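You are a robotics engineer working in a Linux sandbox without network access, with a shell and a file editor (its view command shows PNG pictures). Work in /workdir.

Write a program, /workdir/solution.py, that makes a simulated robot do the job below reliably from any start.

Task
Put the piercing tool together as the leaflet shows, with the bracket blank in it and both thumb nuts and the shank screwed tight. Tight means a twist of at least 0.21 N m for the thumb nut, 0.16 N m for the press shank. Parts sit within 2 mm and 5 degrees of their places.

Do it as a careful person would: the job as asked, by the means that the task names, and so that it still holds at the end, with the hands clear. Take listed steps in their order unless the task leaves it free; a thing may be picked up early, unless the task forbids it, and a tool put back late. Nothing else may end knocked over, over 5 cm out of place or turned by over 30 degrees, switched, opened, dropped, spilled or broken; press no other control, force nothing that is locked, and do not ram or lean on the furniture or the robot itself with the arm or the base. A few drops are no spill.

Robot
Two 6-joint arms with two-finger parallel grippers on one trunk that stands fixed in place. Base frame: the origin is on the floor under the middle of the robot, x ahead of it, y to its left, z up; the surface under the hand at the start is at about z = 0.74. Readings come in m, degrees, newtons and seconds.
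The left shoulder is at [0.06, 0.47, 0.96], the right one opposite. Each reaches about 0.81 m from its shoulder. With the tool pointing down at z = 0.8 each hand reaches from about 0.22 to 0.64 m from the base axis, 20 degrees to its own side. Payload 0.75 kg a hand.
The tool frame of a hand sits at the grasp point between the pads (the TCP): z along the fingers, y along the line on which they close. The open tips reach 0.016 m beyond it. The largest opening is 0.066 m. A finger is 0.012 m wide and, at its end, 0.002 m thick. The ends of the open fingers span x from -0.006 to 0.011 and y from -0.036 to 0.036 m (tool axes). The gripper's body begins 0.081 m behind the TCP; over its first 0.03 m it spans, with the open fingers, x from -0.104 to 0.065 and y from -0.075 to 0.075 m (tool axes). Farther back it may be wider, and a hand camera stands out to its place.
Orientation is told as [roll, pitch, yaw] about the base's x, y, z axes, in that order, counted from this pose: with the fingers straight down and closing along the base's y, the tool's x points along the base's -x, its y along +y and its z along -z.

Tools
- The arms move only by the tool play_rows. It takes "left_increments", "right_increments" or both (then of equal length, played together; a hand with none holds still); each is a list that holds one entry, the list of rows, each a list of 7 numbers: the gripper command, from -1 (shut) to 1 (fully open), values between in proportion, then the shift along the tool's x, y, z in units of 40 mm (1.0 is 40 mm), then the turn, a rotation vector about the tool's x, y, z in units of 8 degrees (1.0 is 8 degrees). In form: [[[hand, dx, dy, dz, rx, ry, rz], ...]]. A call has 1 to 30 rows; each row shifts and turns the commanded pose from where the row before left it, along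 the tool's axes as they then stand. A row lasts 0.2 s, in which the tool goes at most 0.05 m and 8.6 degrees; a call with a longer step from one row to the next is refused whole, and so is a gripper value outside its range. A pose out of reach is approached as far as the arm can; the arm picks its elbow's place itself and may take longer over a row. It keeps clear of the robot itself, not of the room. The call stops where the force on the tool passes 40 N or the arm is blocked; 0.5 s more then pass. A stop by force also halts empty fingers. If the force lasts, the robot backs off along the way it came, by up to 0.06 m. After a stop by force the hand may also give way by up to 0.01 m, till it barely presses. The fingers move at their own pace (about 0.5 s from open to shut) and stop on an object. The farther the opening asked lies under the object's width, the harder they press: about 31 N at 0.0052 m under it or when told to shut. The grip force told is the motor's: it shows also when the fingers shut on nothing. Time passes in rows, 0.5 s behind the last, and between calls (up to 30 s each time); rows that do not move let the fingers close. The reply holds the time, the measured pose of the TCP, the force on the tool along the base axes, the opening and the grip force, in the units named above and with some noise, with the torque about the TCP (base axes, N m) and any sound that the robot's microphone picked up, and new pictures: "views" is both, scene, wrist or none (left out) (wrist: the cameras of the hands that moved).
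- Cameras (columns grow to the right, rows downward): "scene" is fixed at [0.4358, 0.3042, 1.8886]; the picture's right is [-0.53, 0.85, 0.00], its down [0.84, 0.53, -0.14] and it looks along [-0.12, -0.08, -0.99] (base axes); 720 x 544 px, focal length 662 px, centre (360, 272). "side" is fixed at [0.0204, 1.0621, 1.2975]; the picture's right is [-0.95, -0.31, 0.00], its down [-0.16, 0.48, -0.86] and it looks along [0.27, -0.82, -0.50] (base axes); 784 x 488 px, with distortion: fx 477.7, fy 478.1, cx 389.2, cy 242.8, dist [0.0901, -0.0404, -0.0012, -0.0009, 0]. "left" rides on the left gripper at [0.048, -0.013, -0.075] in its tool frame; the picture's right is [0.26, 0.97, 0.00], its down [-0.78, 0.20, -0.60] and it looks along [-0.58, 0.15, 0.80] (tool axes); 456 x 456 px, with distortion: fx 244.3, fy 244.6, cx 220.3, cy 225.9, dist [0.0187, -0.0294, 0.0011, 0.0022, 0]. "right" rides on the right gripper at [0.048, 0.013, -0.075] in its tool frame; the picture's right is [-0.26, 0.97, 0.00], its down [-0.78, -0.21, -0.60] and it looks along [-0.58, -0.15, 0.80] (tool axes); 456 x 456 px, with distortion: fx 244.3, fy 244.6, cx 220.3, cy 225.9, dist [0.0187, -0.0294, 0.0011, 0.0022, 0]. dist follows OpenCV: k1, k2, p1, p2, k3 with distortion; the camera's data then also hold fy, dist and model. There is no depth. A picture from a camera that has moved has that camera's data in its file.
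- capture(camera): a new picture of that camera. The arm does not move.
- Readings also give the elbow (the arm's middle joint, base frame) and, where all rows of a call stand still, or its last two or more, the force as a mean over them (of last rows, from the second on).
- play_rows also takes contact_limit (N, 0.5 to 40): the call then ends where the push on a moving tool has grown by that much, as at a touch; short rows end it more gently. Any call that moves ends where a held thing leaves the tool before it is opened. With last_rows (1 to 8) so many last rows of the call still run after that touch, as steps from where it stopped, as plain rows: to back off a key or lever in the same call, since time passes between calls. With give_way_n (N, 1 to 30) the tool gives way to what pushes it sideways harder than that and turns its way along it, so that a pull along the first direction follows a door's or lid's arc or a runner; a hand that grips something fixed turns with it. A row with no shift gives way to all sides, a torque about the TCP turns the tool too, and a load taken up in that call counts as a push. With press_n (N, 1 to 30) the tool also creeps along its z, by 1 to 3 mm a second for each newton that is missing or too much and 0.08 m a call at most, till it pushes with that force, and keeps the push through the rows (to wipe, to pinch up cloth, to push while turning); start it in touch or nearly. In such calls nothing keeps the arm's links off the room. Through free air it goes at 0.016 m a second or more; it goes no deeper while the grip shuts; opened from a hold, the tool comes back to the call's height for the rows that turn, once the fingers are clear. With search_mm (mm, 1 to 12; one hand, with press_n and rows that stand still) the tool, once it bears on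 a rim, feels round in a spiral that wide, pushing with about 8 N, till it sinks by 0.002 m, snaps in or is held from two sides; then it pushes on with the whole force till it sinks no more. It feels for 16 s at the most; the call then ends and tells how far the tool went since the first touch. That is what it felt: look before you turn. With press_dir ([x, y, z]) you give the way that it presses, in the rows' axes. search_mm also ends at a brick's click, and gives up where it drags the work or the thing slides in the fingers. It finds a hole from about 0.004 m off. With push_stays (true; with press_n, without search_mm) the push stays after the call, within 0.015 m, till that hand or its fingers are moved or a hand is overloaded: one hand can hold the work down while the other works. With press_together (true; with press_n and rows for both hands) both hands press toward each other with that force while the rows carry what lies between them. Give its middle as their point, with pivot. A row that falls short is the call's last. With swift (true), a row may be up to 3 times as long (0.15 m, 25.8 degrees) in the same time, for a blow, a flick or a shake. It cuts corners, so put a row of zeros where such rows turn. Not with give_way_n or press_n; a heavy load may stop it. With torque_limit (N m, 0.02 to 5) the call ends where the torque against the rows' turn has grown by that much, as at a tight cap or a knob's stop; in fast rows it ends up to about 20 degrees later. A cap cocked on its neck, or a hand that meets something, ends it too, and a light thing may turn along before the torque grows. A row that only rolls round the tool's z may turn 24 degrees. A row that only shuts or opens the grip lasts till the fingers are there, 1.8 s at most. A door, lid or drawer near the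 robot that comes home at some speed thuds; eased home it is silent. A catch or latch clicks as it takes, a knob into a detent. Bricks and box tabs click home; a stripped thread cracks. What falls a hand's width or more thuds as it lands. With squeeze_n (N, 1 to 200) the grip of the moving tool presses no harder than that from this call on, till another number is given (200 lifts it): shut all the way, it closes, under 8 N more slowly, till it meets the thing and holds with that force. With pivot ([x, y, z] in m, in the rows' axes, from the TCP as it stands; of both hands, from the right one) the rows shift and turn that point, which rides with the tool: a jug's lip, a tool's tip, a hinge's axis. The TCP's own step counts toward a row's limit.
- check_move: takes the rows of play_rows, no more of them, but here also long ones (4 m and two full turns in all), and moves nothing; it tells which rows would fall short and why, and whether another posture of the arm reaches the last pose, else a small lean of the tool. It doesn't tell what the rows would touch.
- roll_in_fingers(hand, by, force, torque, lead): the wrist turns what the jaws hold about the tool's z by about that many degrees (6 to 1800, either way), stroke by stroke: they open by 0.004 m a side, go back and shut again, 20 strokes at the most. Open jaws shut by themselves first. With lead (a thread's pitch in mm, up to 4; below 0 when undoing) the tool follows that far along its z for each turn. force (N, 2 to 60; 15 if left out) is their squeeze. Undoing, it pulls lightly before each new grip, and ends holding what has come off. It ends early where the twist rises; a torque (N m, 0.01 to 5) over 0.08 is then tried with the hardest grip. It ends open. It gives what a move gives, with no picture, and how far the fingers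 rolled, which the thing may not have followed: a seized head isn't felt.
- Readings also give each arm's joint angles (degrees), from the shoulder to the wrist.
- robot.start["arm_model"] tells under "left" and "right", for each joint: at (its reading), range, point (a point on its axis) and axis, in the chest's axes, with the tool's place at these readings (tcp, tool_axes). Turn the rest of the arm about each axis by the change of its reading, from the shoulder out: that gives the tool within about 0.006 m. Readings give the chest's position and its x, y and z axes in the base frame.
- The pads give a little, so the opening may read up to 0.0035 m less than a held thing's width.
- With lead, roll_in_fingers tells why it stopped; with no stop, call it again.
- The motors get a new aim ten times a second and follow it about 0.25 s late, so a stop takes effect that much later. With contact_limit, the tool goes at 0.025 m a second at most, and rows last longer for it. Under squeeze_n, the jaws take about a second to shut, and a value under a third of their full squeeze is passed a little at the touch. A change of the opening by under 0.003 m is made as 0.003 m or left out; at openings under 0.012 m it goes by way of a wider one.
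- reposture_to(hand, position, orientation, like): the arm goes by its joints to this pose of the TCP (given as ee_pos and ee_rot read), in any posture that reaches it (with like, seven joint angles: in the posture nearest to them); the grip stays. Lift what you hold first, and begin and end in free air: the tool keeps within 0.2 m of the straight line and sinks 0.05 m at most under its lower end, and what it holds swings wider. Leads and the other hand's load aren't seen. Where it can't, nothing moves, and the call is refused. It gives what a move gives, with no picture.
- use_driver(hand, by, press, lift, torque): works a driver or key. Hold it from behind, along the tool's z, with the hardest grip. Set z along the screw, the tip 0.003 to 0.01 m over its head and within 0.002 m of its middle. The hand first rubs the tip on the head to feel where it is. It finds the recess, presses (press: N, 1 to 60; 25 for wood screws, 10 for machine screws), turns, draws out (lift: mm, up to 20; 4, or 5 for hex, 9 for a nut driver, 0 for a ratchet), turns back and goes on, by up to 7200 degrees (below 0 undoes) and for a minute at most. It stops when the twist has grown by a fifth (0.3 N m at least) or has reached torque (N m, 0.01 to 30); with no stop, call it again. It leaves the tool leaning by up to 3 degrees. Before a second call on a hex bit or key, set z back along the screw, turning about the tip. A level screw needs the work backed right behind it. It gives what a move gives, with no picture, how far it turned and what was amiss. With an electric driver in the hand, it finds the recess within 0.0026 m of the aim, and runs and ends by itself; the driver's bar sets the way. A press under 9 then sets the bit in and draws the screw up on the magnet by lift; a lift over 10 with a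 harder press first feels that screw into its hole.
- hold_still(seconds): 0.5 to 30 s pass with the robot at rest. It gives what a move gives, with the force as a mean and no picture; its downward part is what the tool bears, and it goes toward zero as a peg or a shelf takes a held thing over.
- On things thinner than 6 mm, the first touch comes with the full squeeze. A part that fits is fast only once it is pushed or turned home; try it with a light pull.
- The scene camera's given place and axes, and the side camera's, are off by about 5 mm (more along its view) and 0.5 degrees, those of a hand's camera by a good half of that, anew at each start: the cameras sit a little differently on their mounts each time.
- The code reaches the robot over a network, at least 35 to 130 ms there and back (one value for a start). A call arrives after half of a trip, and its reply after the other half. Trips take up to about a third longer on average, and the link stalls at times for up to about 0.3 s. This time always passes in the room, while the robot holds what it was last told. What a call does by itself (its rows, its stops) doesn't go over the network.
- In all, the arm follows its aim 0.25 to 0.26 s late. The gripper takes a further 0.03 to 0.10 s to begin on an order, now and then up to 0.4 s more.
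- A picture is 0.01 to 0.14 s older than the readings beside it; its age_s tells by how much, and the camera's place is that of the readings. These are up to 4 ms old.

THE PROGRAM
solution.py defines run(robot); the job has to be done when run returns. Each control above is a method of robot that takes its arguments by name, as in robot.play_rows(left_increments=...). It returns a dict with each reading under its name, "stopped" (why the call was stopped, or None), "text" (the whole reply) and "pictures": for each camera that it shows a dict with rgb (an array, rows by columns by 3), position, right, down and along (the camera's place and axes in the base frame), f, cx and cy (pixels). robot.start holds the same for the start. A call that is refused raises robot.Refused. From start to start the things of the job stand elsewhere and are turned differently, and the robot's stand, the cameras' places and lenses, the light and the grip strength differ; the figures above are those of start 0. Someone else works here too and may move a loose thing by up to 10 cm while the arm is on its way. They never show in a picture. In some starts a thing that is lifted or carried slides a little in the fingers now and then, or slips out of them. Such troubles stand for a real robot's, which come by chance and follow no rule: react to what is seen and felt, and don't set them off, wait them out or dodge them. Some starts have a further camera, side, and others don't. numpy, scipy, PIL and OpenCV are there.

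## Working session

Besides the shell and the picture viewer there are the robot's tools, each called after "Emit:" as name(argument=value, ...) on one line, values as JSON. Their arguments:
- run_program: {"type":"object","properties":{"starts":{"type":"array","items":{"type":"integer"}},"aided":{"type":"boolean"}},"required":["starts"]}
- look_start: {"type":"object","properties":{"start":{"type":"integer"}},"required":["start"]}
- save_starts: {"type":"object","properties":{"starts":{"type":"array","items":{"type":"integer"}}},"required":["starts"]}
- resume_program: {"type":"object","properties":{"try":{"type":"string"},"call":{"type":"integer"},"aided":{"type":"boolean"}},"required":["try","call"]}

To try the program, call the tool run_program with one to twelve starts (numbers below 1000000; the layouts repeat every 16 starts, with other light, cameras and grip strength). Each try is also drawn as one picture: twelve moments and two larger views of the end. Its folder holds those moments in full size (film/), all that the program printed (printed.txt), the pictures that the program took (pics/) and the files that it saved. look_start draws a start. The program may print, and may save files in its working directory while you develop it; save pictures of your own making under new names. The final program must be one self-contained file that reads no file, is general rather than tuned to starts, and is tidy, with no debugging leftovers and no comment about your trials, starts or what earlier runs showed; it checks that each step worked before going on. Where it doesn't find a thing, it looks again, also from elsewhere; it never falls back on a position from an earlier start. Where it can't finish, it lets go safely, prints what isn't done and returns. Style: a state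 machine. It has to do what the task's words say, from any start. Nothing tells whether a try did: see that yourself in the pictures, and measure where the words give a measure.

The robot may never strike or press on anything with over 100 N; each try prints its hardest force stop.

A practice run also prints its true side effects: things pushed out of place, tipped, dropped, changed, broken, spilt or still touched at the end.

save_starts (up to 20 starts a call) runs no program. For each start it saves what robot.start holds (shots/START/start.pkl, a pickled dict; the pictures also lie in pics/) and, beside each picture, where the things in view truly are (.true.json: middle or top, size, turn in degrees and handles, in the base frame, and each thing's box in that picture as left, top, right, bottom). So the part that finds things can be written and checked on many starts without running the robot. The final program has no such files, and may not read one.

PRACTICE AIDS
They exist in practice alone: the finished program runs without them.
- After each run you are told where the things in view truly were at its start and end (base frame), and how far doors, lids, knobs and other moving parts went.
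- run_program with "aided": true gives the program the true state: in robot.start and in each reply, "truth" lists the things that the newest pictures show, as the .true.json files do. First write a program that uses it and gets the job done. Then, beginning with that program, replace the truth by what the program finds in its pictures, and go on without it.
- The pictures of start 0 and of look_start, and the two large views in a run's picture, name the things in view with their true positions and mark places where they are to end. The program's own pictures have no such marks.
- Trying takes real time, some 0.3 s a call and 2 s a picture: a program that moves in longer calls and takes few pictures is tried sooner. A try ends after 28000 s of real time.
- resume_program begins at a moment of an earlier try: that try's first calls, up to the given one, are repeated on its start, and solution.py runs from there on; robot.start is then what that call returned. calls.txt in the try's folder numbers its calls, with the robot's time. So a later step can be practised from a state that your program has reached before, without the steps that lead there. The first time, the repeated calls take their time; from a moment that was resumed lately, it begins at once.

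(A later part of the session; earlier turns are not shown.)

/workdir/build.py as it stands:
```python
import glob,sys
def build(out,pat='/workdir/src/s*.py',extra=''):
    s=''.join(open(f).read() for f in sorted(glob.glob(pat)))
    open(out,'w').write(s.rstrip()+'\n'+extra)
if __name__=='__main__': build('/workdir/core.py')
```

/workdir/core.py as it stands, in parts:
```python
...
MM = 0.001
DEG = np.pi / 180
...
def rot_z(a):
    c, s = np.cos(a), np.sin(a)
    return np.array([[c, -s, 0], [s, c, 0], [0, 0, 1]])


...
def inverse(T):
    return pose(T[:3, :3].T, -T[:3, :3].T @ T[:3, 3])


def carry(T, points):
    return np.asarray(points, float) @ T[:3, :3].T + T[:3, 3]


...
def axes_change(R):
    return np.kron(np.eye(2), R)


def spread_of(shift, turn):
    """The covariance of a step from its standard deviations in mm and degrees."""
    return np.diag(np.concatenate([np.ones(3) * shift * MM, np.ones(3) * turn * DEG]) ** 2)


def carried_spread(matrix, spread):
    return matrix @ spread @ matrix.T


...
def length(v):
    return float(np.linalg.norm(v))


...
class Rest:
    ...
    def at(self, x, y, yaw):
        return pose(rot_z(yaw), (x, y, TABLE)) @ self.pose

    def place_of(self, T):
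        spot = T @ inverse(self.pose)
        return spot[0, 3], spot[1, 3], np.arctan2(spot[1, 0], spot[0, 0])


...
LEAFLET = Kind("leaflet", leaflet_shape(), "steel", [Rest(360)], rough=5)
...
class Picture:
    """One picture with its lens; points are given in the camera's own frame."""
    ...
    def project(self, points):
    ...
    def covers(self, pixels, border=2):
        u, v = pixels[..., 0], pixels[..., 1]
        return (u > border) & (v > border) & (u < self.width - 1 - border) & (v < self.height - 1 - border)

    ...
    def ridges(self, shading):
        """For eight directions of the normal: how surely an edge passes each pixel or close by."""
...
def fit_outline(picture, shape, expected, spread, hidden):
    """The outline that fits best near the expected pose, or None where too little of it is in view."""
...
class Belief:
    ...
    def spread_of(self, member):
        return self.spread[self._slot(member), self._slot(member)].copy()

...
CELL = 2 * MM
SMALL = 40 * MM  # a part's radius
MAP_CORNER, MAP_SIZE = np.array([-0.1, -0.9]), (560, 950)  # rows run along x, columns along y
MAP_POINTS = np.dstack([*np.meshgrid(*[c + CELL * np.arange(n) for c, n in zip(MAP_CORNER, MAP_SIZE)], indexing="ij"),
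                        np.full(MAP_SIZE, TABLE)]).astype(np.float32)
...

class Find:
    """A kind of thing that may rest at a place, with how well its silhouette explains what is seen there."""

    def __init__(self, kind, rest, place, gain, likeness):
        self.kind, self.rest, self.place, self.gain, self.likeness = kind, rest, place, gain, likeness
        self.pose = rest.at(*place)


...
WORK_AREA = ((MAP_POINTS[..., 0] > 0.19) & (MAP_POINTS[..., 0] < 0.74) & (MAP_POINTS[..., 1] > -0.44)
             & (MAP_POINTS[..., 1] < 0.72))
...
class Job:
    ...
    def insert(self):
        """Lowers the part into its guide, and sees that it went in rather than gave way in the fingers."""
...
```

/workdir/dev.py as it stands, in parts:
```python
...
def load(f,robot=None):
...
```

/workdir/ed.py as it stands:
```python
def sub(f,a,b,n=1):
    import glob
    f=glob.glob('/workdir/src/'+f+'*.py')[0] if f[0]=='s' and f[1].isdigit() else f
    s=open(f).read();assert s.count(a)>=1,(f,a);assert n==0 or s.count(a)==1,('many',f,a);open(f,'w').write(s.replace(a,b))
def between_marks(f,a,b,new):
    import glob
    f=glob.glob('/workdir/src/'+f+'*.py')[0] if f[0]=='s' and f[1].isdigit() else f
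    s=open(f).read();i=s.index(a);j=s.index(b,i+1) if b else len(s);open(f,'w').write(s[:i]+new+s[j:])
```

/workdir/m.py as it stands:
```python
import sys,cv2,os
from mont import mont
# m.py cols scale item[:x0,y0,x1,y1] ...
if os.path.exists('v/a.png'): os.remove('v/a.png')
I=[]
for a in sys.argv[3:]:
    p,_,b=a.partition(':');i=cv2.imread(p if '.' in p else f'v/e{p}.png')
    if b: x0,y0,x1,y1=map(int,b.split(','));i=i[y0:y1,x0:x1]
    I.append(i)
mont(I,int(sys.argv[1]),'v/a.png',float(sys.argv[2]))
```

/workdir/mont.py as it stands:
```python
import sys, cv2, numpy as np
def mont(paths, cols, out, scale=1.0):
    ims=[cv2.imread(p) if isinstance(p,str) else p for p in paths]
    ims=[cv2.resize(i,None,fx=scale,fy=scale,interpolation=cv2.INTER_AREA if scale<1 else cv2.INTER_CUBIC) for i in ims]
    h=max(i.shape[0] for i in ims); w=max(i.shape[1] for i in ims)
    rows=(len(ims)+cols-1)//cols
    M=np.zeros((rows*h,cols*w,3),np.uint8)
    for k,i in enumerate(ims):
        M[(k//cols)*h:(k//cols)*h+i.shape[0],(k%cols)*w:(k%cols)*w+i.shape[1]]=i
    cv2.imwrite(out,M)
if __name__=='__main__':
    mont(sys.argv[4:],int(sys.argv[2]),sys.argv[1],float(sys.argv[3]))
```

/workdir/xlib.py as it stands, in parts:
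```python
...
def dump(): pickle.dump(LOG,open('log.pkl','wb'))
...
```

```bash
cd /workdir && cat dev.py mk.py t_find.py; ls shots; ls shots/0 shots/0/pics
```

```text
"""development wrapper: logs, overlays, checkpoints"""
import sys,os,pickle,time,traceback,io,glob
sys.path.insert(0,'/workdir')
import core
from core import *
np.set_printoptions(precision=1,suppress=True,linewidth=200)
U=np.array([1e3]*3+[1/DEG]*3)
class G: calls=0; t=0; log=None; views=[]; n=0; job=None; truth=None; rec=[]
def log(*a):
    s=' '.join(str(x) for x in a)
    if G.log: G.log.write(f'[{G.calls} {G.t:.0f}s] {s}\n');G.log.flush()
    else: print(s)
class Proxy:
    def __init__(s,r): s._r=r;s.start=r.start;s.Refused=r.Refused
    def __getattr__(s,n):
        f=getattr(s._r,n)
        def g(**k):
            G.calls+=1;o=f(**k);G.t=o.get('t',G.t)
            ex=[l for l in o['text'].split('\n') if not l.startswith(('t:','left_','right_','chest','left joints','right joints')) and l.strip()]
            ex=[l for l in ex if 'as much as was asked' not in l and 'stops so far' not in l]
            if ex and n!='capture': log('   reply',n,ex)
            if o.get('truth'): G.truth=o['truth']
            return o
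        return g
CONST={}
def consts():
    for k in core.KINDS:
        CONST['k'+k.name]=k
        for i,g in enumerate(k.grips+[k.ends]):
            if g: CONST[f'g{k.name}{i}']=g
        for i,r in enumerate(k.rests): CONST[f'r{k.name}{i}']=r
    for i,s in enumerate(core.STEPS): CONST[f's{i}']=s
consts();IDS={id(v):k for k,v in CONST.items()}
class Pk(pickle.Pickler):
    def persistent_id(s,o):
        if isinstance(o,Proxy) or getattr(o,'is_robot',0) is True: return 'robot'
        if isinstance(o,dict) and 'text' in o and 'stopped' in o: return 'reply'
        if isinstance(o,Picture):
            if not hasattr(o,'file'):
                o.file=f'/workdir/store/{int(o.rgb.astype(int).sum())}.pk';pickle.dump((o.data,cv2.imencode('.png',o.rgb.astype(np.uint8))[1]),open(o.file,'wb'))
            return ('p',o.file)
        if isinstance(o,np.ndarray) and o.shape==MAP_SIZE and o.dtype==bool: return ('m',np.packbits(o).tobytes())
        return IDS.get(id(o))
def save(o,f):
    import zlib;b=io.BytesIO();Pk(b).dump(o);open(f,'wb').write(zlib.compress(b.getvalue(),1))
def load(f,robot=None):
    import zlib
    class Un(pickle.Unpickler):
        def persistent_load(s,p):
            if isinstance(p,tuple) and p[0]=='p':
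                d,png=pickle.load(open(p[1],'rb'));o=Picture(dict(d,rgb=cv2.imdecode(png,1)));o.file=p[1];return o
            if isinstance(p,tuple): return np.unpackbits(np.frombuffer(p[1],np.uint8))[:MAP_SIZE[0]*MAP_SIZE[1]].reshape(MAP_SIZE)>0
            return robot if p=='robot' else getattr(robot,'start',None) if p=='reply' else CONST[p]
    return Un(io.BytesIO(zlib.decompress(open(f,'rb').read()))).load()
def wrap(owner,name):
    def deco(g):
        f=getattr(owner,name);setattr(owner,name,lambda *a,**k:g(f,*a,**k))
    return deco
@wrap(Picture,'__init__')
def _(f,p,d):
    f(p,d);p.data={k:v for k,v in d.items() if k!='rgb'}
@wrap(View,'__init__')
def _(f,v,*a):
    f(v,*a);v.id=G.calls;v.marks=[];flush();G.views=[v]
    if G.log and G.job: save((G.job,v.hand.side if v.hand else 'scene',v.picture.data,cv2.imencode('.png',v.picture.rgb.astype(np.uint8))[1]),f'w/v{v.id}.pk')
def overlay(v):
    a=cv2.resize(v.picture.rgb[:,:,::-1].astype(np.uint8),None,fx=2,fy=2,interpolation=cv2.INTER_CUBIC)
    a=cv2.LUT(a,(255*(np.arange(256)/255)**.75).astype(np.uint8))
    for o in v.marks:
        for p,fd in zip(o.pixels,o.found):
            x,y=np.round(2*p+.5).astype(int)
            if 0<=x<a.shape[1]-1 and 0<=y<a.shape[0]-1: a[y:y+2,x:x+2]=(0,255,0) if fd>.4 else (0,0,255)
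    cv2.putText(a,str(v.id),(8,30),0,1,(0,255,255),2);return a
def flush():
    for v in G.views:
        if G.log: cv2.imwrite(f'w/o{v.id}.jpg',overlay(v),[cv2.IMWRITE_JPEG_QUALITY,92])
    G.views=[]
@wrap(View,'fit')
def _(f,v,thing,*a,**k):
    o=f(v,thing,*a,**k);v.last=o;v.first=getattr(v,'first',None) or o;return o
@wrap(View,'accept')
def _(f,v,fr,o,r,**k):
    v.taken=o;f(v,fr,o,r,**k)
@wrap(View,'observe')
def _(f,v,thing,*a,**k):
    E=thing.seen_from(v.camera)[0];v.first=v.taken=None;r=f(v,thing,*a,**k);o=v.taken or v.first
    if o:
        v.marks.append(o);R=(v.hand.pose[:3,:3].T if isinstance(thing.parent,Hand) else np.eye(3))@v.camera.pose[:3,:3]
        log(f'   see{v.id} {thing.kind.name} {r} {o.share:.2f} n{o.spans.sum():.0f} d{length(o.deviation):.1f}'+' JUMP'*bool(o.jumped),axes_change(R)@between(E,o.pose)*U)
    return r
def tname(t):
    x,y,a=t.place;return f"{t.kind.name.replace('piercing ','').replace('brass ','').replace('thumb ','').replace('wooden ','').replace('bracket ','').replace('press ','')}{'~%.0f z%.0f'%(tilt_of(t.pose)/DEG,(t.middle[2]-TABLE)*1e3) if t.fallen else '/'*t.kind.rests.index(t.rest)}({x*1e3:.0f},{y*1e3:.0f}"+(f",{a/DEG:.0f})" if t.rest.period else ")")
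@wrap(Bench,'survey')
def _(f,b,v,*a,**k):
    old=list(b.things);t0=time.process_time();r=f(b,v,*a,**k)
    log(f'   survey{v.id} {time.process_time()-t0:.1f}s +',' '.join(tname(t) for t in b.things if t not in old),'-',' '.join(tname(t) for t in old if t not in b.things));return r
@wrap(Planner,'_cheapest_leg')
def _(f,p,*a,**k):
    l=f(p,*a,**k)
    log(f'   plan {tname(p.thing)}',l and f"{l.hand.side} {'' if l.grip is p.kind.grip else 'OTHER '}{'SKEW '*bool(l.skew)}lean {np.arctan2(-l.grasp[0,2],-l.grasp[2,2])/DEG:.0f} cost {l.cost:.1f} stop {l.stop and (p.kind.rests.index(l.stop[0]),np.array(l.stop[1])*[1e3,1e3,1/DEG])}");return l
@wrap(Arm,'follow')
def _(f,h,path,*a,**k):
    q0=h.joints;r=f(h,path,*a,**k);T=tool_at(h.side,path[-1]);d=length(T[:3,3]-tool_at(h.side,q0)[:3,3])
    G.rec.append(dict(call=G.calls,side=h.side,q0=q0,goal=path[-1],q=h.joints,aim=h.aim,bias=h.bias.copy(),heading=h.heading,k=k,a=a,r=r,f=np.array(h.reply[h.side+'_contact_force'])))
    log(f'   move {h.side[0]} {d*1e3:.1f} off',between(T,h.read_pose)*U,'F',np.array(h.reply[h.side+'_contact_force']),'b',h.bias/DEG,*k.values(),r[:18] if r else '');return r
@wrap(Arm,'set_opening')
def _(f,h,o,**k):
    r=f(h,o,**k);log(f'   grip {h.side[0]} {o*1e3:.1f} -> {h.opening*1e3:.1f}',h.reply[h.side+'_grasp_force'],k or '');return r
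@wrap(Job,'swing_to')
def _(f,j,a):
    a0=j.angle;r=f(j,a);h=j.leg.hand;e=h.pose[:3,:3].T@miss(h,j.tool_on_screw(a))*1e3
    log(f'   roll {(a-a0)/DEG:.0f} -> {a/DEG:.0f} tw {h.twist:.2f} o {h.opening*1e3:.1f}',e,r or '');return r
@wrap(Arm,'rest')
def _(f,h,rows=1,**k):
    r=f(h,rows,**k)
    if rows==3: log(f'   mean {h.twist:.2f}')
    return r
@wrap(Job,'begin_step')
def _(f,j):
    t=getattr(j,'placed',None)
    if t and j.steps is not None:
        s=STEPS[len(STEPS)-len(j.steps)-1];S=j.bench.fitted(s.host).pose@s.seat
        log(f'DONE {s.name} tries {j.tries} misses {len(j.misses)} strokes {j.strokes}',between(S,t.pose)[:3]*1e3,f'tilt {tilt_of(t.pose)/DEG:.1f}')
    f(j)
@wrap(Job,'watch_held')
def _(f,j,v):
    r=f(j,v);t=v.hand.held
    if G.truth:
        T=G.truth['things'] if isinstance(G.truth,dict) else G.truth
        c=[x for x in T if x['name']==t.kind.name and length(t.middle-x['centre'])<.04]
        ref=[(x,o) for x in T for o in j.bench.things if o.parent is j.bench.first(BASE) and o.kind in(PUNCH_PLATE,TOP_PLATE) and x['name']==o.kind.name]
        if c: log('   truth tilt',c[0]['tilt'],f'mine {tilt_of(t.pose)/DEG:.1f} err',(t.middle-c[0]['centre'])*1e3,*[('ref',(o.middle-x['centre'])*1e3) for x,o in ref[:1]])
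    return r
@wrap(Bench,'note_touch')
def _(f,b,t,h,g):
    log(f'   touch {t.kind.name} {g*1e3:.1f}');f(b,t,h,g)
G.drop=None;G.state='';G.dropped=[];G.watch=None
@wrap(Arm,'follow')
def _(f,h,path,*a,**k):
    j=G.job
    if G.drop and h.held and G.state in('bring','set_down') and not a and len(j.steps) not in G.dropped:
        G.dropped.append(len(j.steps));rng,p,lo=G.drop
        if rng.random()<(p(j) if callable(p) else p):
            plan=h._rows_along(h._timed(path,36*MM))[:30];n=int(len(plan)*(lo+(1-lo)*rng.random()));rows=[list(r[0]) for r in plan[:n+3]]
            for r in rows[n:]: r[0]=float(min(1,2*(h.opening+.014)/WIDEST-1))
            h.play(rows);h.aim=plan[len(rows)-1][1];G.watch=h.held.kind.name
            at=carry(inverse(j.bench.first(BASE).pose),carry(tool_at(h.side,plan[min(n,len(plan)-1)][2])@h.held.local,h.held.kind.shape.middle))
            log('DROP',G.watch,f'row {n}/{len(plan)}',at*1e3);h.rest(2);h.set_opening(0);return 'dropped'
    return f(h,path,*a,**k)
@wrap(Bench,'look_from_above')
def _(f,b):
    v=f(b)
    if G.watch and G.truth:
        T=G.truth['things'] if isinstance(G.truth,dict) else G.truth;B=inverse(b.first(BASE).pose)
        log('LANDED',G.watch,*[f"{carry(B,np.array(x['centre']))*1e3} t{x.get('tilt',0):.0f}" for x in T if x['name']==G.watch]);G.watch=None
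    return v
@wrap(core,'fallen_poses')
def _(f,b,v,k,e):
    t0=time.process_time();P=f(b,v,k,e);B=inverse(b.first(BASE).pose)
    log(f'   fallen{v.id} {k.name} {len(P)} {time.process_time()-t0:.1f}s',*[f"{carry(B@T,k.shape.middle)*1e3}t{tilt_of(T)/DEG:.0f}" for T,_ in P[:3]]);return P
@wrap(Guess,'adopt')
def _(f,t,b):
    f(t,b);log(f"   adopt {carry(inverse(b.first(BASE).pose),t.middle)*1e3}t{tilt_of(t.pose)/DEG:.0f} odds {t.odds}",np.array(t.shares)*100)
_bo=Guess.borne_out.fget
def _borne(t):
    r=_bo(t)
    if not r: log(f"   reject t{tilt_of(t.pose)/DEG:.0f}",t.middle*1e3,np.array(t.shares)*100)
    return r
Guess.borne_out=property(_borne)
def _print(*a):
    log('PRINT',*a)
    if 'dropped' not in str(a): print(f'[{G.calls}]',' '.join(map(str,a))[:70])
core.print=_print
def go(robot,resume=None,until=None,first=None,hook=None,drop=None):
    if drop: G.drop=(np.random.default_rng(int(abs(robot.start['pictures']['scene']['rgb'].astype(int).sum()))),*drop)
    os.makedirs('w',exist_ok=True);G.log=open('log.txt','w');R=Proxy(robot)
    if resume:
        job,name,G.calls=load(resume,R);name=first or name
        for k,v in dict(ready=True,fell=False,early_carries=0,giving_up=False,searches=0,strokes=0,peaks=[],angle=0,failures=[],misses=[],placed=None,earlier=None,suspected=None,spots=[],vain_looks=0).items(): job.__dict__.setdefault(k,v)
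        for h in job.bench.hands:
            if h.side+'_joint angles' in robot.start: h.note(robot.start)
    else: job,name=Job(R),'find_base'
    G.job=job;state=getattr(job,name)
    if hook: hook(job)
    try:
        while state:
            G.state=name=state.__name__;save((job,name,G.calls),f'w/c{G.calls}_{name}.pk')
            log('STATE',name,job.steps[0].name if job.steps else '',f'cpu {time.process_time():.0f}')
            if until and until(job,name): break
            state=job.advance(state) if hasattr(job,'advance') else state()
    except Exception as e:
        log('EXC',traceback.format_exc());print('EXC',repr(e)[:200],traceback.format_exc().split('\n')[-4].strip()[:90])
    finally:
        flush();pickle.dump(G.rec,open('rec.pkl','wb'))
        print('end',name,job.steps[0].name if job.steps else 'ALL',f'calls {G.calls} t {G.t:.0f} cpu {time.process_time():.0f}')

class FakeRobot:
    is_robot=True;start=None
def view_at(run,n):
    """the job and the view as they were at picture n of a run"""
    job,side,d,png=load(f'/workdir/runs/{run}/w/v{n}.pk',FakeRobot());b=job.bench;d['rgb']=cv2.imdecode(png,1)
    return job,View(b,b.scene_camera if side=='scene' else b.hands[SIDES.index(side)].camera,Picture(d))
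import sys,build
build.build('/workdir/core.py')
open('/workdir/solution.py','w').write("import os\nos.environ['OPENBLAS_NUM_THREADS']='1'\nimport sys; sys.path.insert(0,'/workdir')\nfrom dev import *\n"+(sys.argv[2]+'\n' if len(sys.argv)>2 else '')+"def run(robot):\n    go(robot,"+(sys.argv[1] if len(sys.argv)>1 else '')+")\n")
import build; build.build('core.py')
from core import *
import pickle,sys,json,glob,time
from mont import mont
class R: pass
def truth(s):
    T={}
    for f in glob.glob(f'shots/{s}/pics/*.true.json'):
        for x in json.load(open(f))['things']: T[(x['name'],tuple(x['centre']))]=x
    return list(T.values())
def draw(V,finds):
    a=(V.matter*V.known*200+~V.known*60).astype(np.uint8);a=np.dstack([a]*3)
    for f in finds:
        c=cv2.findContours(V.silhouette(f.kind.shape,f.pose).astype(np.uint8),cv2.RETR_EXTERNAL,cv2.CHAIN_APPROX_NONE)[0];cv2.drawContours(a,c,-1,(0,0,255),1)
    a=np.ascontiguousarray(a[::-1,::-1])
    for f in finds:
        r,c=np.array(MAP_SIZE)-(np.array(f.place[:2])-MAP_CORNER)/CELL;cv2.putText(a,f.kind.name.split()[-1][:3]+f.kind.name[:1]+str(f.kind.rests.index(f.rest)),(int(c)+6,int(r)-6),0,.4,(0,255,0),1)
    return a[70:450,100:780]
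if __name__=='__main__':
  I=[]
  for s in map(int,sys.argv[1:]):
    d=pickle.load(open(f'shots/{s}/start.pkl','rb'));P=Picture(d['pictures']['scene']);r=R();r.start=d;t0=time.process_time()
    sc=[(TRUNK,np.eye(4),8*MM)]+[(arm_shape(h,Arm(r,h).joints),np.eye(4),8*MM) for h in SIDES]
    V=TableView(P,P.told_pose,sc);F=V.search(KINDS,V.known);T=truth(s);out=[];used=set()
    for f in F:
        c=carry(f.pose,f.kind.shape.middle);k=min(range(len(T)),key=lambda i:length(c[:2]-T[i]['centre'][:2]));e=length(c[:2]-T[k]['centre'][:2])
        if f.kind in(BASE,BLOCK,LEAFLET): out.append(f'{f.kind.name[:6]}({f.place[0]:.3f},{f.place[1]:.3f},{f.place[2]/DEG:.0f})');continue
        if 'plate' in f.kind.name and f.kind is not DIE_PLATE: out.append(f"{T[k]['name'][:3]}:{V.lightness(f.kind.shape,f.pose):.2f}");used.add(k);continue
        if e>.03 or T[k]['name']!=f.kind.name or f.kind.rests.index(f.rest)!=(f.kind in(PUNCH,SHANK)): out.append(f"!{f.kind.name}/{f.kind.rests.index(f.rest)}~{T[k]['name']}:{e*1e3:.0f}:{f.likeness:.2f}")
        used.add(k)
    print(s,'%.1fs'%(time.process_time()-t0),' '.join(out),'| missing',[T[k]['name'][-5:] for k in range(len(T)) if k not in used and T[k]['name']!='leaflet'],'far %.3f'%(MAP_POINTS[V.top][:,0].max()))
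    I.append(draw(V,F))
  mont(I[:12],3,'v/a.png',.95)
0
1
10
11
12
13
14
15
2
3
4
5
6
7
8
9
shots/0:
pics
start.pkl

shots/0/pics:
000_left.json
000_left.png
000_left.true.json
000_right.json
000_right.png
000_right.true.json
000_scene.json
000_scene.png
000_scene.true.json
000_side.json
000_side.png
000_side.true.json
```

```bash
cd /workdir && python - <<'E'
import json,glob,os,re
import numpy as np
for s in range(16):
    T=json.load(open(f'shots/{s}/pics/000_scene.true.json'))['things']
    c=json.load(open(f'shots/{s}/pics/000_scene.json'))
    L=[x for f in glob.glob(f'shots/{s}/pics/*.true.json') for x in json.load(open(f))['things'] if x['name']=='leaflet']
    print(s,np.round(c['position'],2),np.round(c['along'],2),L[0] if L else None)
E
ls runs | sed 's/.*start//' | sort -n | uniq | tr '\n' ' '
```

```text
0 [0.44 0.3  1.89] [-0.12 -0.08 -0.99] {'name': 'leaflet', 'centre': [0.613, 0.202, 0.883], 'size': [0.42, 0.145, 0.287], 'yaw': -89.0, 'tilt': 0, 'foot_top_z': [0.74, 1.027], 'box': [165, 101, 330, 292]}
1 [0.08 0.03 1.9 ] [ 0.24  0.07 -0.97] {'name': 'leaflet', 'centre': [0.614, 0.139, 0.883], 'size': [0.42, 0.145, 0.287], 'yaw': -89.0, 'tilt': 0, 'foot_top_z': [0.74, 1.027], 'box': [59, 87, 205, 403]}
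2 [ 0.63 -0.1   1.88] [-0.13  0.06 -0.99] None
3 [0.24 0.04 1.9 ] [ 0.14  0.07 -0.99] {'name': 'leaflet', 'centre': [0.664, 0.135, 0.883], 'size': [0.42, 0.145, 0.287], 'yaw': -89.0, 'tilt': 0, 'foot_top_z': [0.74, 1.027], 'box': [188, 96, 355, 296]}
4 [0.47 0.29 1.95] [-0.   -0.13 -0.99] {'name': 'leaflet', 'centre': [0.719, 0.311, 0.883], 'size': [0.42, 0.145, 0.287], 'yaw': -90.0, 'tilt': 0, 'foot_top_z': [0.74, 1.027], 'box': [68, 82, 321, 338]}
5 [0.66 0.34 1.94] [-0.21 -0.18 -0.96] {'name': 'leaflet', 'centre': [0.714, 0.155, 0.883], 'size': [0.42, 0.145, 0.287], 'yaw': -90.0, 'tilt': 0, 'foot_top_z': [0.74, 1.027], 'box': [177, 91, 333, 288]}
6 [ 0.01 -0.02  1.91] [ 0.32  0.05 -0.95] {'name': 'leaflet', 'centre': [0.64, 0.077, 0.883], 'size': [0.42, 0.145, 0.287], 'yaw': -92.0, 'tilt': 0, 'foot_top_z': [0.74, 1.027], 'box': [413, 90, 592, 316]}
7 [0.6  0.11 1.98] [-0.09  0.07 -0.99] {'name': 'leaflet', 'centre': [0.719, 0.147, 0.883], 'size': [0.42, 0.145, 0.287], 'yaw': -91.0, 'tilt': 0, 'foot_top_z': [0.74, 1.027], 'box': [243, 116, 436, 311]}
8 [ 0.02 -0.25  1.95] [ 0.3   0.23 -0.93] None
9 [0.54 0.16 1.93] [-0.21 -0.03 -0.98] {'name': 'leaflet', 'centre': [0.664, 0.105, 0.883], 'size': [0.42, 0.145, 0.287], 'yaw': -90.0, 'tilt': 0, 'foot_top_z': [0.74, 1.027], 'box': [424, 110, 639, 354]}
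10 [-0.08 -0.02  1.94] [ 0.34  0.13 -0.93] {'name': 'leaflet', 'centre': [0.586, 0.047, 0.883], 'size': [0.42, 0.145, 0.287], 'yaw': -89.0, 'tilt': 0, 'foot_top_z': [0.74, 1.027], 'box': [110, 90, 247, 315]}
11 [0.5  0.15 1.99] [-0.05 -0.08 -1.  ] None
12 [0.49 1.34 1.65] [-0.13 -0.8  -0.59] {'name': 'leaflet', 'centre': [0.586, 0.119, 0.883], 'size': [0.42, 0.145, 0.287], 'yaw': -80.0, 'tilt': 0, 'foot_top_z': [0.74, 1.027], 'box': [276, 51, 475, 264]}
13 [-0.1   0.04  1.9 ] [ 0.36 -0.   -0.93] {'name': 'leaflet', 'centre': [0.616, 0.052, 0.883], 'size': [0.42, 0.145, 0.287], 'yaw': -89.0, 'tilt': 0, 'foot_top_z': [0.74, 1.027], 'box': [102, 76, 254, 322]}
14 [-0.   -0.21  1.89] [ 0.37  0.21 -0.9 ] {'name': 'leaflet', 'centre': [0.666, -0.015, 0.883], 'size': [0.42, 0.145, 0.287], 'yaw': -92.0, 'tilt': 0, 'foot_top_z': [0.74, 1.027], 'box': [405, 133, 600, 358]}
15 [0.09 0.   1.89] [ 0.27  0.07 -0.96] {'name': 'leaflet', 'centre': [0.613, 0.045, 0.883], 'size': [0.42, 0.145, 0.287], 'yaw': -90.0, 'tilt': 0, 'foot_top_z': [0.74, 1.027], 'box': [223, 104, 309, 307]}
16 17 18 20 21 22 24 25 27 28 30 32 34 44 46 49 50 51 52 55 58 59 60 61 63 64 65 67 69 71 73 83 84 85 88 89 91 96 97 98 99 100 101 102 103 106 108 114 119 120 121 122 123 124 125 126 127 128 129 130 131 132 133 134 136 139 140 141 142 143 144 145 146 147 148 149 150 151 152 153 154 155 156 157 158 159 160 161 162 163 164 165 166 167 168 169 170 171 172 173 174 175 178 
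```

View /workdir/runs/074_start170/pics/008_scene.png

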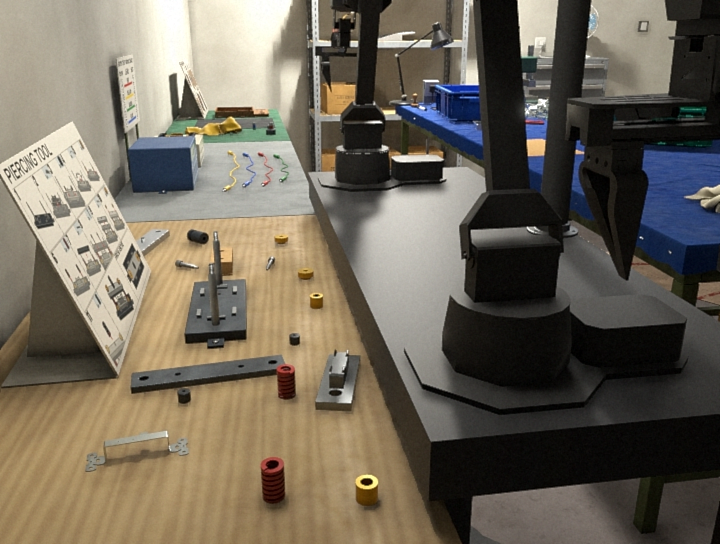

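```bash
cd /workdir && cat src/s44*.py | sed -n 1,93p; sed -n 1,60p src/s55*.py; python - <<'E'
import glob,os,re,json
out={}
for r in sorted(glob.glob('runs/*_start*')):
    s=int(r.split('start')[1]); p=sorted(glob.glob(r+'/pics/*_scene.png'))
    p=[x for x in p if not x.endswith('000_scene.png')]
    if p and int(os.path.basename(p[0]).split('_')[0])<16: out[s]=p[0]
print(len(out),sorted(out))
json.dump(out,open('first_scenes.json','w'))
E
cat runs/074_start170/pics/008_scene.json | head -c 700; head -12 runs/074_start170/calls.txt
```

```text
# ------------------------------------------------------------------ what is believed about poses

class Belief:
    """A Kalman filter over the arms' errors, the cameras' mounts and the things' poses."""

    def __init__(self):
        self.members = []
        self.spread = np.zeros((0, 0))

    def _slot(self, member):
        start = sum(other.size for other in self.members[:self.members.index(member)])
        return slice(start, start + member.size)

    def add(self, member, spread):
        self.members.append(member)
        self.spread = linalg.block_diag(self.spread, spread)

    def remove(self, member):
        slot = self._slot(member)
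        self.spread = np.delete(np.delete(self.spread, slot, 0), slot, 1)
        self.members.remove(member)

    def spread_of(self, member):
        return self.spread[self._slot(member), self._slot(member)].copy()

    def rows_of(self, member):
        return np.eye(member.size, len(self.spread), self._slot(member).start)

    def redefine(self, member, rows, noise):
        """From now on the member's error is what rows make of all errors, with some noise."""
        slot, shared = self._slot(member), rows @ self.spread
        self.spread[slot], self.spread[:, slot] = shared, shared.T
        self.spread[slot, slot] = shared @ rows.T + noise

    def update(self, rows, information, pull, only=None):
        """Takes in a measurement; with only, all other members stay as they are."""
        shared = self.spread @ rows.T
        gain = shared @ np.linalg.inv(np.eye(len(rows)) + information @ rows @ shared)
        learns = self.rows_of(only).any(0) if only else np.ones(len(shared), bool)
        self.spread -= gain @ information @ shared.T * (learns | learns[:, None])
        self.spread = (self.spread + self.spread.T) / 2
        step = gain @ pull
        for member in [only] if only else self.members:
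            member.correct(step[self._slot(member)])


class Room:
    """The robot's base frame."""

    def __init__(self, belief):
        self.belief, self.pose = belief, np.eye(4)

    def rows(self):
        return np.zeros((6, len(self.belief.spread)))


class Frame:
    """A pose that is fixed to a parent; rows() tells how it depends on the belief's errors."""
    size = 6

    def __init__(self, parent, local, spread):
        self.belief, self.parent, self.local = parent.belief, parent, local
        self.belief.add(self, spread)

    @property
    def pose(self):
        return self.parent.pose @ self.local

    def rows(self):
        R = self.parent.pose[:3, :3]
        return lever(R @ self.local[:3, 3]) @ self.parent.rows() + axes_change(R) @ self.belief.rows_of(self)

    def correct(self, step):
        self.local = nudged(self.local, step)

    def seen_from(self, other):
        T, C = self.pose, other.pose
        return inverse(C) @ T, axes_change(C[:3, :3].T) @ (self.rows() - lever(T[:3, 3] - C[:3, 3]) @ other.rows())

    def attach(self, parent):
        """Keeps its pose and goes with another parent from now on."""
        local, rows = self.seen_from(parent)
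        self.belief.redefine(self, rows, 0)
        self.parent, self.local = parent, local

    def put(self, parent, local, spread):
        self.belief.redefine(self, 0 * self.belief.rows_of(self), spread)
        self.parent, self.local = parent, local

    def loosen(self, spread):
        self.belief.redefine(self, self.belief.rows_of(self), spread)


# ------------------------------------------------------------------ keeping clear of things

FAR_ENOUGH = 30 * MM


def lattice(first, second, *counts):
    """Points all through the solid between two rectangles."""
    u, v, w = (grid.reshape(-1, 1) for grid in np.meshgrid(*[np.linspace(0, 1, n) for n in counts]))
    a, b, c, d = first[:, None] * (1 - w) + second[:, None] * w
    return ((a * (1 - u) + b * u) * (1 - v) + (d * (1 - u) + c * u) * v) * MM


def hand_points(side, opening):
    """Points all over a hand in the tool's frame, and the margin that each has to keep."""
    y, camera = opening / MM / 2, -13 if side == "left" else 13
    fingers, body = [], []
    for s in (1, -1):
        knuckle = rectangle(-20, 18, s * (y + 4.9), s * (y + 25.3), -35)
        fingers.append(lattice(rectangle(-1.9, 8.4, s * y, s * (y + 2.5), 16.5), knuckle, 3, 2, 10))
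        body.append(lattice(rectangle(-26, 28, s * (y + 9), s * (y + 28), -48),
                            rectangle(-28, 15, s * (y + 9), s * (y + 32), -75), 4, 2, 3))
    for (x0, x1, y0, y1, z0, z1), counts in (((-37, 30, -75, 75, -81, -81), (7, 11, 1)),
                                             ((38, 65, camera - 10, camera + 10, -68, -90), (3, 3, 2)),
                                             ((-113, -60, -22, 22, -96, -134), (4, 4, 2)),
                                             ((-38, 30, -35, 35, -110, -230), (2, 3, 5))):
        body.append(lattice(rectangle(x0, x1, y0, y1, z0), rectangle(x0, x1, y0, y1, z1), *counts))
    fingers, body = np.vstack(fingers), np.vstack(body)
    return np.vstack([fingers, body]), np.concatenate([np.zeros(len(fingers)), np.full(len(body), 3 * MM)])


def part_points(shape):
    return np.vstack([shape.corners, shape.points[::4]])


def carry_all(poses, points):
    return (points @ poses[:, :3, :3].transpose(0, 2, 1) + poses[:, None, :3, 3]).astype(np.float32)


def room_by_trunk(side, tools):
    """How far the hand stays from where the robot holds it off its trunk, which it does as if the fingers were open."""
    points = hand_points(side, WIDEST)[0]
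    ahead, above = (tools[:, axis, :3] @ points.T + tools[:, axis, 3:] - TRUNK.corners[:, axis].max() for axis in (0, 2))
    return np.hypot(np.maximum(ahead, 0), np.maximum(above, 0)).min(1) - 15 * MM


class Obstacles:
    """Solids, each continued straight down to the table: what is clear of them can be reached from above."""

    def __init__(self, bodies):
        self.groups = []
        for shape, T, margin in bodies:
            solids = []
            for corners, _ in shape.solids:
                tops = carry(T, corners)
                planes = ConvexHull(np.vstack([tops, tops * [1, 1, 0]])).equations
                solids.append((np.unique(planes.round(6), axis=0) - [0, 0, 0, margin]).astype(np.float32))
            corners = carry(T, shape.corners)
            self.groups.append(((corners.min(0) - margin) * [1, 1, 0], corners.max(0) + margin, solids))

    def gaps(self, points, far=FAR_ENOUGH):
103 [16, 17, 18, 20, 21, 22, 24, 25, 27, 28, 30, 32, 34, 44, 46, 49, 50, 51, 52, 55, 58, 59, 60, 61, 63, 64, 65, 67, 69, 71, 73, 83, 84, 85, 88, 89, 91, 96, 97, 98, 99, 100, 101, 102, 103, 106, 108, 114, 119, 120, 121, 122, 123, 124, 125, 126, 127, 128, 129, 130, 131, 132, 133, 134, 136, 139, 140, 141, 142, 143, 144, 145, 146, 147, 148, 149, 150, 151, 152, 153, 154, 155, 156, 157, 158, 159, 160, 161, 162, 163, 164, 165, 166, 167, 168, 169, 170, 171, 172, 173, 174, 175, 178]
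{"position": [0.3168, 1.103, 1.184], "right": [-0.9879, 0.1553, 0.0], "down": [0.0529, 0.3364, -0.9402], "along": [-0.146, -0.9288, -0.3405], "f": 677.2, "cx": 360.0, "cy": 272.0, "age_s": 0.08}1 4.3 s play_rows
2 5.2 s reposture_to
3 12.0 s play_rows
4 13.4 s play_rows
5 14.3 s reposture_to
6 14.4 s capture
7 25.4 s play_rows
8 26.2 s play_rows
9 29.8 s play_rows
10 30.6 s play_rows
11 37.8 s play_rows
12 38.7 s reposture_to
```

```bash
cd /workdir && cp -r src src_bak_074 && cat > /tmp/e1.py <<'E'
import sys; sys.path.insert(0,'/workdir')
from ed import sub
sub('s50','''class Find:
''','''def likely_leaflets(picture, camera, count=6):
    """The places on the table at which the leaflet's rim would fall on the most edges of the picture."""
    edges = np.array([cv2.GaussianBlur(cv2.dilate(ridge, np.ones((5, 5))), (0, 0), 1.5) for ridge in picture.ridges(1.0)])
    spots, rim = MAP_POINTS[::4, ::4][WORK_AREA[::4, ::4]], LEAFLET.shape.points[::4]
    spots, change = spots[spots[:, 0] > NEAREST_LEAFLET] , inverse(camera)
    places, merits = [], []
    for yaw in np.arange(-120, -59, 2.5) * DEG:
        points = carry(change, spots[:, None] + rim @ rot_z(yaw).T).astype(np.float32)
        pixels = picture.project(points)
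        run = picture.project(points + 5 * MM * LEAFLET.shape.tangents[::4] @ (change[:3, :3] @ rot_z(yaw)).T) - pixels
        turn = np.round(np.arctan2(run[..., 0], -run[..., 1]) / (np.pi / 8)).astype(int) % 8
        seen = picture.covers(pixels) & (points[..., 2] > 0.05)
        u, v = (np.where(seen[..., None], pixels + 0.5, 0).astype(int)).transpose(2, 0, 1)
        merits.append((edges[turn, v, u] * seen).sum(1) / np.maximum(seen.sum(1), 0.75 * len(rim)))
        places.append(np.column_stack([spots[:, :2], np.full(len(spots), yaw)]))
    places, merits, best = np.vstack(places), np.concatenate(merits), []
    for _ in range(count):
        best.append((places[merits.argmax()], merits.max()))
        merits[np.linalg.norm((places - best[-1][0]) * [1, 1, 0.2], axis=1) < 18 * MM] = 0
    return best


class Find:
''')
sub('s50','''SMALL = 40 * MM  # a part's radius
''','''SMALL = 40 * MM  # a part's radius
NEAREST_LEAFLET = 0.45
''')
E
python /tmp/e1.py; cat > t_leaf.py <<'E'
import os; os.environ['OPENBLAS_NUM_THREADS']='1'
import build; build.build('core.py')
from core import *
import json,sys,time,pickle
from multiprocessing import Pool
cv2.setNumThreads(1)
TRUE={0:(.613,.202,-89),1:(.614,.139,-89),3:(.664,.135,-89),4:(.719,.311,-90),5:(.714,.155,-90),6:(.64,.077,-92),7:(.719,.147,-91),9:(.664,.105,-90),10:(.586,.047,-89),12:(.586,.119,-80),13:(.616,.052,-89),14:(.666,-.015,-92),15:(.613,.045,-90)}
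def pic(f):
    d=json.load(open(f[:-4]+'.json'));d['rgb']=cv2.imread(f)[:,:,::-1];return Picture(d)
def one(a):
    s,f=a;P=pic(f);t0=time.process_time();C=P.told_pose;out=[]
    L=likely_leaflets(P,C);t1=time.process_time()-t0
    for pl,m in L:
        T=LEAFLET.rests[0].at(*pl);A=axes_change(C[:3,:3].T)
        o=fit_outline(P,LEAFLET.shape,inverse(C)@T,carried_spread(A,spread_of(np.array([10,10,7]),np.array([.8,.8,2.]))),lambda p:np.zeros(len(p),bool))
        if o: out.append((o.share,m,LEAFLET.rests[0].place_of(C@o.pose),o.spans.sum(),len(o.points)/len(LEAFLET.shape.points),o.merit))
    out.sort(key=lambda o:-o[5]);b=out[0];tr=TRUE.get(int(s)%16)
    far=[o for o in out if length(np.array(o[2][:2])-b[2][:2])>.03]
    e=f'err {(b[2][0]-tr[0])*1e3:.0f} {(b[2][1]-tr[1])*1e3:.0f} {b[2][2]/DEG-tr[2]:.0f}' if tr else f'at {b[2][0]:.3f} {b[2][1]:.3f} {b[2][2]/DEG:.0f}'
    return f'{s:>3} L{int(s)%16:<2} z{C[2,3]:.1f} sh {b[0]:.2f} m {b[1]:.2f} vis {b[4]:.2f} {e} | far {far[0][0] if far else 0:.2f} {t1:.1f}s'
if __name__=='__main__':
    F=json.load(open('first_scenes.json'));A=sorted(F.items(),key=lambda a:(int(a[0])%16,int(a[0])))
    if len(sys.argv)>1: A=[a for a in A if a[0] in sys.argv[1:]]
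    with Pool(os.cpu_count()) as p: print('\n'.join(p.map(one,A)))
E
nproc; time python t_leaf.py
```

```text
2
 16 L0  z1.9 sh 0.73 m 0.74 vis 0.97 err -7 -2 0 | far 0.64 1.0s
 32 L0  z2.1 sh 0.81 m 0.79 vis 1.00 err -9 -0 1 | far 0.00 1.1s
 64 L0  z1.9 sh 0.97 m 0.78 vis 0.85 err 4 3 0 | far 0.00 1.2s
 96 L0  z1.8 sh 0.97 m 0.76 vis 0.96 err 19 14 0 | far 0.47 1.3s
128 L0  z1.8 sh 0.98 m 0.85 vis 0.67 err -6 5 0 | far 0.00 1.2s
144 L0  z1.9 sh 0.87 m 0.83 vis 0.73 err -6 -2 0 | far 0.00 1.0s
160 L0  z2.2 sh 0.96 m 0.93 vis 1.00 err 4 16 0 | far 0.72 1.1s
 17 L1  z1.9 sh 0.79 m 0.76 vis 0.61 err 24 -2 0 | far 0.67 1.1s
 49 L1  z1.9 sh 0.98 m 0.86 vis 0.67 err 3 -2 -0 | far 0.00 1.1s
 65 L1  z2.3 sh 0.97 m 0.89 vis 1.00 err -8 7 -0 | far 0.63 1.1s
 97 L1  z1.8 sh 0.97 m 0.88 vis 0.77 err 22 3 -1 | far 0.00 1.0s
129 L1  z1.9 sh 0.98 m 0.82 vis 0.65 err -12 2 0 | far 0.00 1.1s
145 L1  z2.2 sh 0.98 m 0.78 vis 1.00 err -13 1 -0 | far 0.61 1.2s
161 L1  z1.9 sh 0.98 m 0.72 vis 0.89 err 2 1 -0 | far 0.50 1.1s
 18 L2  z1.8 sh 0.69 m 0.69 vis 1.00 at 0.748 -0.026 -95 | far 0.53 1.1s
 34 L2  z2.0 sh 0.76 m 0.79 vis 1.00 at 0.747 -0.023 -88 | far 0.49 1.2s
 50 L2  z1.9 sh 0.52 m 0.60 vis 1.00 at 0.653 -0.108 -90 | far 0.45 1.3s
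 98 L2  z1.8 sh 0.68 m 0.88 vis 1.00 at 0.465 0.029 -94 | far 0.55 1.2s
114 L2  z1.9 sh 0.78 m 0.70 vis 1.00 at 0.763 -0.009 -89 | far 0.44 1.1s
130 L2  z1.9 sh 0.68 m 0.68 vis 0.67 at 0.741 0.314 -90 | far 0.52 1.1s
146 L2  z1.7 sh 0.79 m 0.82 vis 1.00 at 0.747 -0.023 -90 | far 0.61 1.2s
162 L2  z1.8 sh 0.54 m 0.71 vis 1.00 at 0.561 -0.125 -93 | far 0.56 1.1s
178 L2  z1.9 sh 0.48 m 0.63 vis 1.00 at 0.673 -0.097 -94 | far 0.42 1.1s
 51 L3  z1.9 sh 0.97 m 0.74 vis 0.92 err -0 3 -0 | far 0.42 1.1s
 67 L3  z1.9 sh 0.99 m 0.95 vis 1.00 err -2 1 -1 | far 0.71 1.2s
 83 L3  z2.2 sh 0.99 m 0.88 vis 1.00 err 0 -7 -1 | far 0.70 1.2s
 99 L3  z1.9 sh 0.73 m 0.85 vis 0.91 err -12 11 -0 | far 0.00 1.2s
131 L3  z1.9 sh 0.96 m 0.89 vis 1.00 err 11 -2 -1 | far 0.60 1.0s
147 L3  z1.9 sh 0.99 m 0.77 vis 1.00 err 6 -4 -0 | far 0.67 1.2s
163 L3  z1.9 sh 0.97 m 0.87 vis 0.74 err 8 10 -1 | far 0.69 1.3s
 20 L4  z1.9 sh 0.79 m 0.79 vis 0.96 err -10 -11 -0 | far 0.63 1.2s
 52 L4  z2.0 sh 0.99 m 0.86 vis 0.80 err -5 1 -0 | far 0.00 1.3s
 84 L4  z1.9 sh 0.97 m 0.89 vis 1.00 err -16 5 -0 | far 0.70 1.1s
100 L4  z1.9 sh 0.83 m 0.74 vis 0.97 err -13 10 -0 | far 0.41 1.0s
132 L4  z1.9 sh 0.98 m 0.88 vis 1.00 err 6 9 -0 | far 0.00 0.9s
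148 L4  z1.6 sh 0.84 m 0.77 vis 1.00 err -17 5 -0 | far 0.83 1.1s
164 L4  z1.9 sh 0.99 m 0.82 vis 0.66 err -2 -6 -1 | far 0.00 1.1s
 21 L5  z1.9 sh 0.81 m 0.85 vis 1.00 err -15 7 0 | far 0.00 1.2s
 69 L5  z2.0 sh 0.99 m 0.88 vis 1.00 err 3 7 0 | far 0.00 0.9s
 85 L5  z2.0 sh 0.81 m 0.91 vis 1.00 err 2 10 0 | far 0.00 1.1s
101 L5  z2.0 sh 0.99 m 0.92 vis 0.97 err -12 9 -0 | far 0.66 1.0s
133 L5  z1.9 sh 0.98 m 0.76 vis 1.00 err 2 4 0 | far 0.76 1.2s
149 L5  z1.9 sh 0.96 m 0.98 vis 1.00 err -13 14 0 | far 0.00 1.1s
165 L5  z1.9 sh 0.97 m 0.95 vis 1.00 err -6 -4 0 | far 0.00 1.1s
 22 L6  z1.9 sh 0.99 m 0.82 vis 1.00 err -3 7 1 | far 0.00 1.2s
102 L6  z2.0 sh 0.99 m 0.78 vis 1.00 err -1 -1 0 | far 0.75 1.1s
134 L6  z1.9 sh 0.99 m 0.96 vis 1.00 err -1 11 1 | far 0.00 1.0s
150 L6  z2.2 sh 0.89 m 0.83 vis 1.00 err -1 5 0 | far 0.00 1.2s
166 L6  z1.9 sh 0.84 m 0.93 vis 0.91 err -12 -1 1 | far 0.00 1.1s
 55 L7  z1.9 sh 0.79 m 0.87 vis 1.00 err -9 3 -0 | far 0.00 1.2s
 71 L7  z2.0 sh 0.97 m 0.82 vis 1.00 err 4 -11 0 | far 0.65 1.0s
103 L7  z2.3 sh 0.84 m 0.93 vis 1.00 err -5 10 -0 | far 0.00 1.1s
119 L7  z2.3 sh 0.83 m 0.93 vis 1.00 err 17 2 -0 | far 0.53 1.1s
151 L7  z2.3 sh 0.99 m 0.80 vis 1.00 err 14 8 0 | far 0.00 1.1s
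167 L7  z1.9 sh 0.96 m 0.77 vis 1.00 err 5 -1 0 | far 0.56 1.1s
 24 L8  z2.2 sh 0.97 m 0.90 vis 1.00 at 0.662 0.148 -92 | far 0.68 1.0s
 88 L8  z1.9 sh 0.76 m 0.90 vis 1.00 at 0.657 0.118 -92 | far 0.00 1.2s
120 L8  z2.2 sh 0.84 m 0.92 vis 1.00 at 0.652 0.133 -92 | far 0.00 1.1s
136 L8  z1.9 sh 0.76 m 0.94 vis 1.00 at 0.652 0.116 -92 | far 0.48 1.0s
152 L8  z2.2 sh 0.98 m 0.89 vis 1.00 at 0.647 0.123 -91 | far 0.00 1.0s
168 L8  z1.9 sh 0.94 m 0.90 vis 0.93 at 0.678 0.131 -91 | far 0.00 1.0s
 25 L9  z1.9 sh 0.98 m 0.95 vis 1.00 err -3 -6 -0 | far 0.57 0.8s
 73 L9  z2.3 sh 0.98 m 0.91 vis 1.00 err 1 -7 0 | far 0.71 0.8s
 89 L9  z1.9 sh 0.99 m 0.91 vis 1.00 err 10 1 1 | far 0.69 1.1s
121 L9  z1.9 sh 0.96 m 0.88 vis 0.68 err 4 5 1 | far 0.00 1.1s
153 L9  z1.9 sh 0.97 m 0.74 vis 0.90 err -4 -5 0 | far 0.49 1.1s
169 L9  z2.2 sh 0.98 m 0.90 vis 1.00 err -8 13 0 | far 0.64 1.1s
 58 L10 z2.2 sh 0.99 m 0.87 vis 1.00 err 12 30 1 | far 0.83 1.0s
106 L10 z2.3 sh 0.98 m 0.92 vis 1.00 err -8 -5 0 | far 0.57 1.1s
122 L10 z1.9 sh 0.88 m 0.92 vis 1.00 err -4 -3 0 | far 0.00 1.2s
154 L10 z1.9 sh 0.95 m 0.79 vis 1.00 err 17 -9 -0 | far 0.62 1.1s
170 L10 z1.2 sh 0.98 m 0.91 vis 0.97 err 6 -17 0 | far 0.93 1.0s
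 27 L11 z2.0 sh 0.93 m 0.92 vis 0.92 at 0.715 0.149 -90 | far 0.00 0.9s
 59 L11 z1.9 sh 0.99 m 0.94 vis 1.00 at 0.720 0.154 -90 | far 0.00 0.9s
 91 L11 z2.0 sh 0.98 m 0.74 vis 0.93 at 0.719 0.149 -90 | far 0.88 0.9s
123 L11 z1.9 sh 0.86 m 0.87 vis 0.71 at 0.723 0.158 -89 | far 0.00 1.0s
139 L11 z1.9 sh 0.81 m 0.87 vis 0.98 at 0.695 0.155 -90 | far 0.65 1.1s
155 L11 z1.9 sh 0.95 m 0.82 vis 0.89 at 0.710 0.172 -90 | far 0.00 1.1s
171 L11 z2.0 sh 0.97 m 0.91 vis 1.00 at 0.710 0.152 -90 | far 0.45 1.0s
 28 L12 z2.0 sh 0.83 m 0.83 vis 1.00 err 9 2 -1 | far 0.74 1.0s
 44 L12 z1.6 sh 0.95 m 0.79 vis 1.00 err 7 12 -1 | far 0.68 1.1s
 60 L12 z1.9 sh 0.96 m 0.73 vis 1.00 err 8 -2 0 | far 0.00 1.1s
108 L12 z1.9 sh 0.94 m 0.89 vis 1.00 err 27 -8 -0 | far 0.00 1.0s
124 L12 z1.9 sh 0.95 m 0.70 vis 1.00 err 16 1 -1 | far 0.00 1.2s
140 L12 z1.9 sh 0.80 m 0.87 vis 1.00 err 3 3 -0 | far 0.00 1.0s
156 L12 z1.8 sh 0.96 m 0.89 vis 1.00 err -3 -7 -0 | far 0.90 0.9s
172 L12 z1.5 sh 0.99 m 0.89 vis 1.00 err 8 -13 -0 | far 0.83 0.9s
 61 L13 z2.3 sh 0.99 m 0.86 vis 1.00 err -1 -3 0 | far 0.68 1.2s
125 L13 z1.9 sh 0.81 m 0.69 vis 1.00 err -7 4 0 | far 0.00 1.2s
141 L13 z1.4 sh 0.98 m 0.88 vis 1.00 err 3 -19 -1 | far 0.88 1.0s
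157 L13 z1.9 sh 0.79 m 0.83 vis 1.00 err -20 5 -0 | far 0.64 1.2s
173 L13 z2.0 sh 0.98 m 0.87 vis 1.00 err 2 -5 -0 | far 0.51 0.9s
 30 L14 z2.3 sh 0.99 m 0.93 vis 1.00 err 7 -1 -0 | far 0.00 1.1s
 46 L14 z2.2 sh 0.85 m 0.78 vis 1.00 err -8 -7 -0 | far 0.00 1.1s
126 L14 z1.9 sh 0.79 m 0.81 vis 1.00 err -17 1 0 | far 0.00 1.1s
142 L14 z2.3 sh 0.99 m 0.88 vis 1.00 err 21 3 0 | far 0.00 1.1s
158 L14 z1.9 sh 0.80 m 0.86 vis 1.00 err -4 -3 0 | far 0.00 1.1s
174 L14 z1.9 sh 0.82 m 0.83 vis 1.00 err -9 -9 0 | far 0.00 0.9s
 63 L15 z2.2 sh 0.98 m 0.75 vis 1.00 err -8 -4 -1 | far 0.43 0.9s
127 L15 z1.9 sh 0.82 m 0.90 vis 1.00 err -8 -8 -1 | far 0.76 1.0s
143 L15 z2.2 sh 0.97 m 0.91 vis 1.00 err -2 6 0 | far 0.00 1.1s
159 L15 z2.3 sh 0.96 m 0.86 vis 1.00 err 7 17 -0 | far 0.65 1.2s
175 L15 z1.9 sh 0.99 m 0.89 vis 1.00 err -9 -0 -0 | far 0.64 1.0s
real	1m12.165s
user	2m16.562s
sys	0m1.422s
```

```bash
cd /workdir && python - <<'E'
import json
F=json.load(open('first_scenes.json'))
print(' '.join(F[k] for k in ('34','50','162','178')))
E
python m.py 2 0.9 $(python -c "
import json
F=json.load(open('first_scenes.json'))
print(' '.join(F[k] for k in ('34','50','162','178')))")
```

```text
runs/027_start34/pics/001_scene.png runs/032_start50/pics/007_scene.png runs/068_start162/pics/007_scene.png runs/073_start178/pics/007_scene.png
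```

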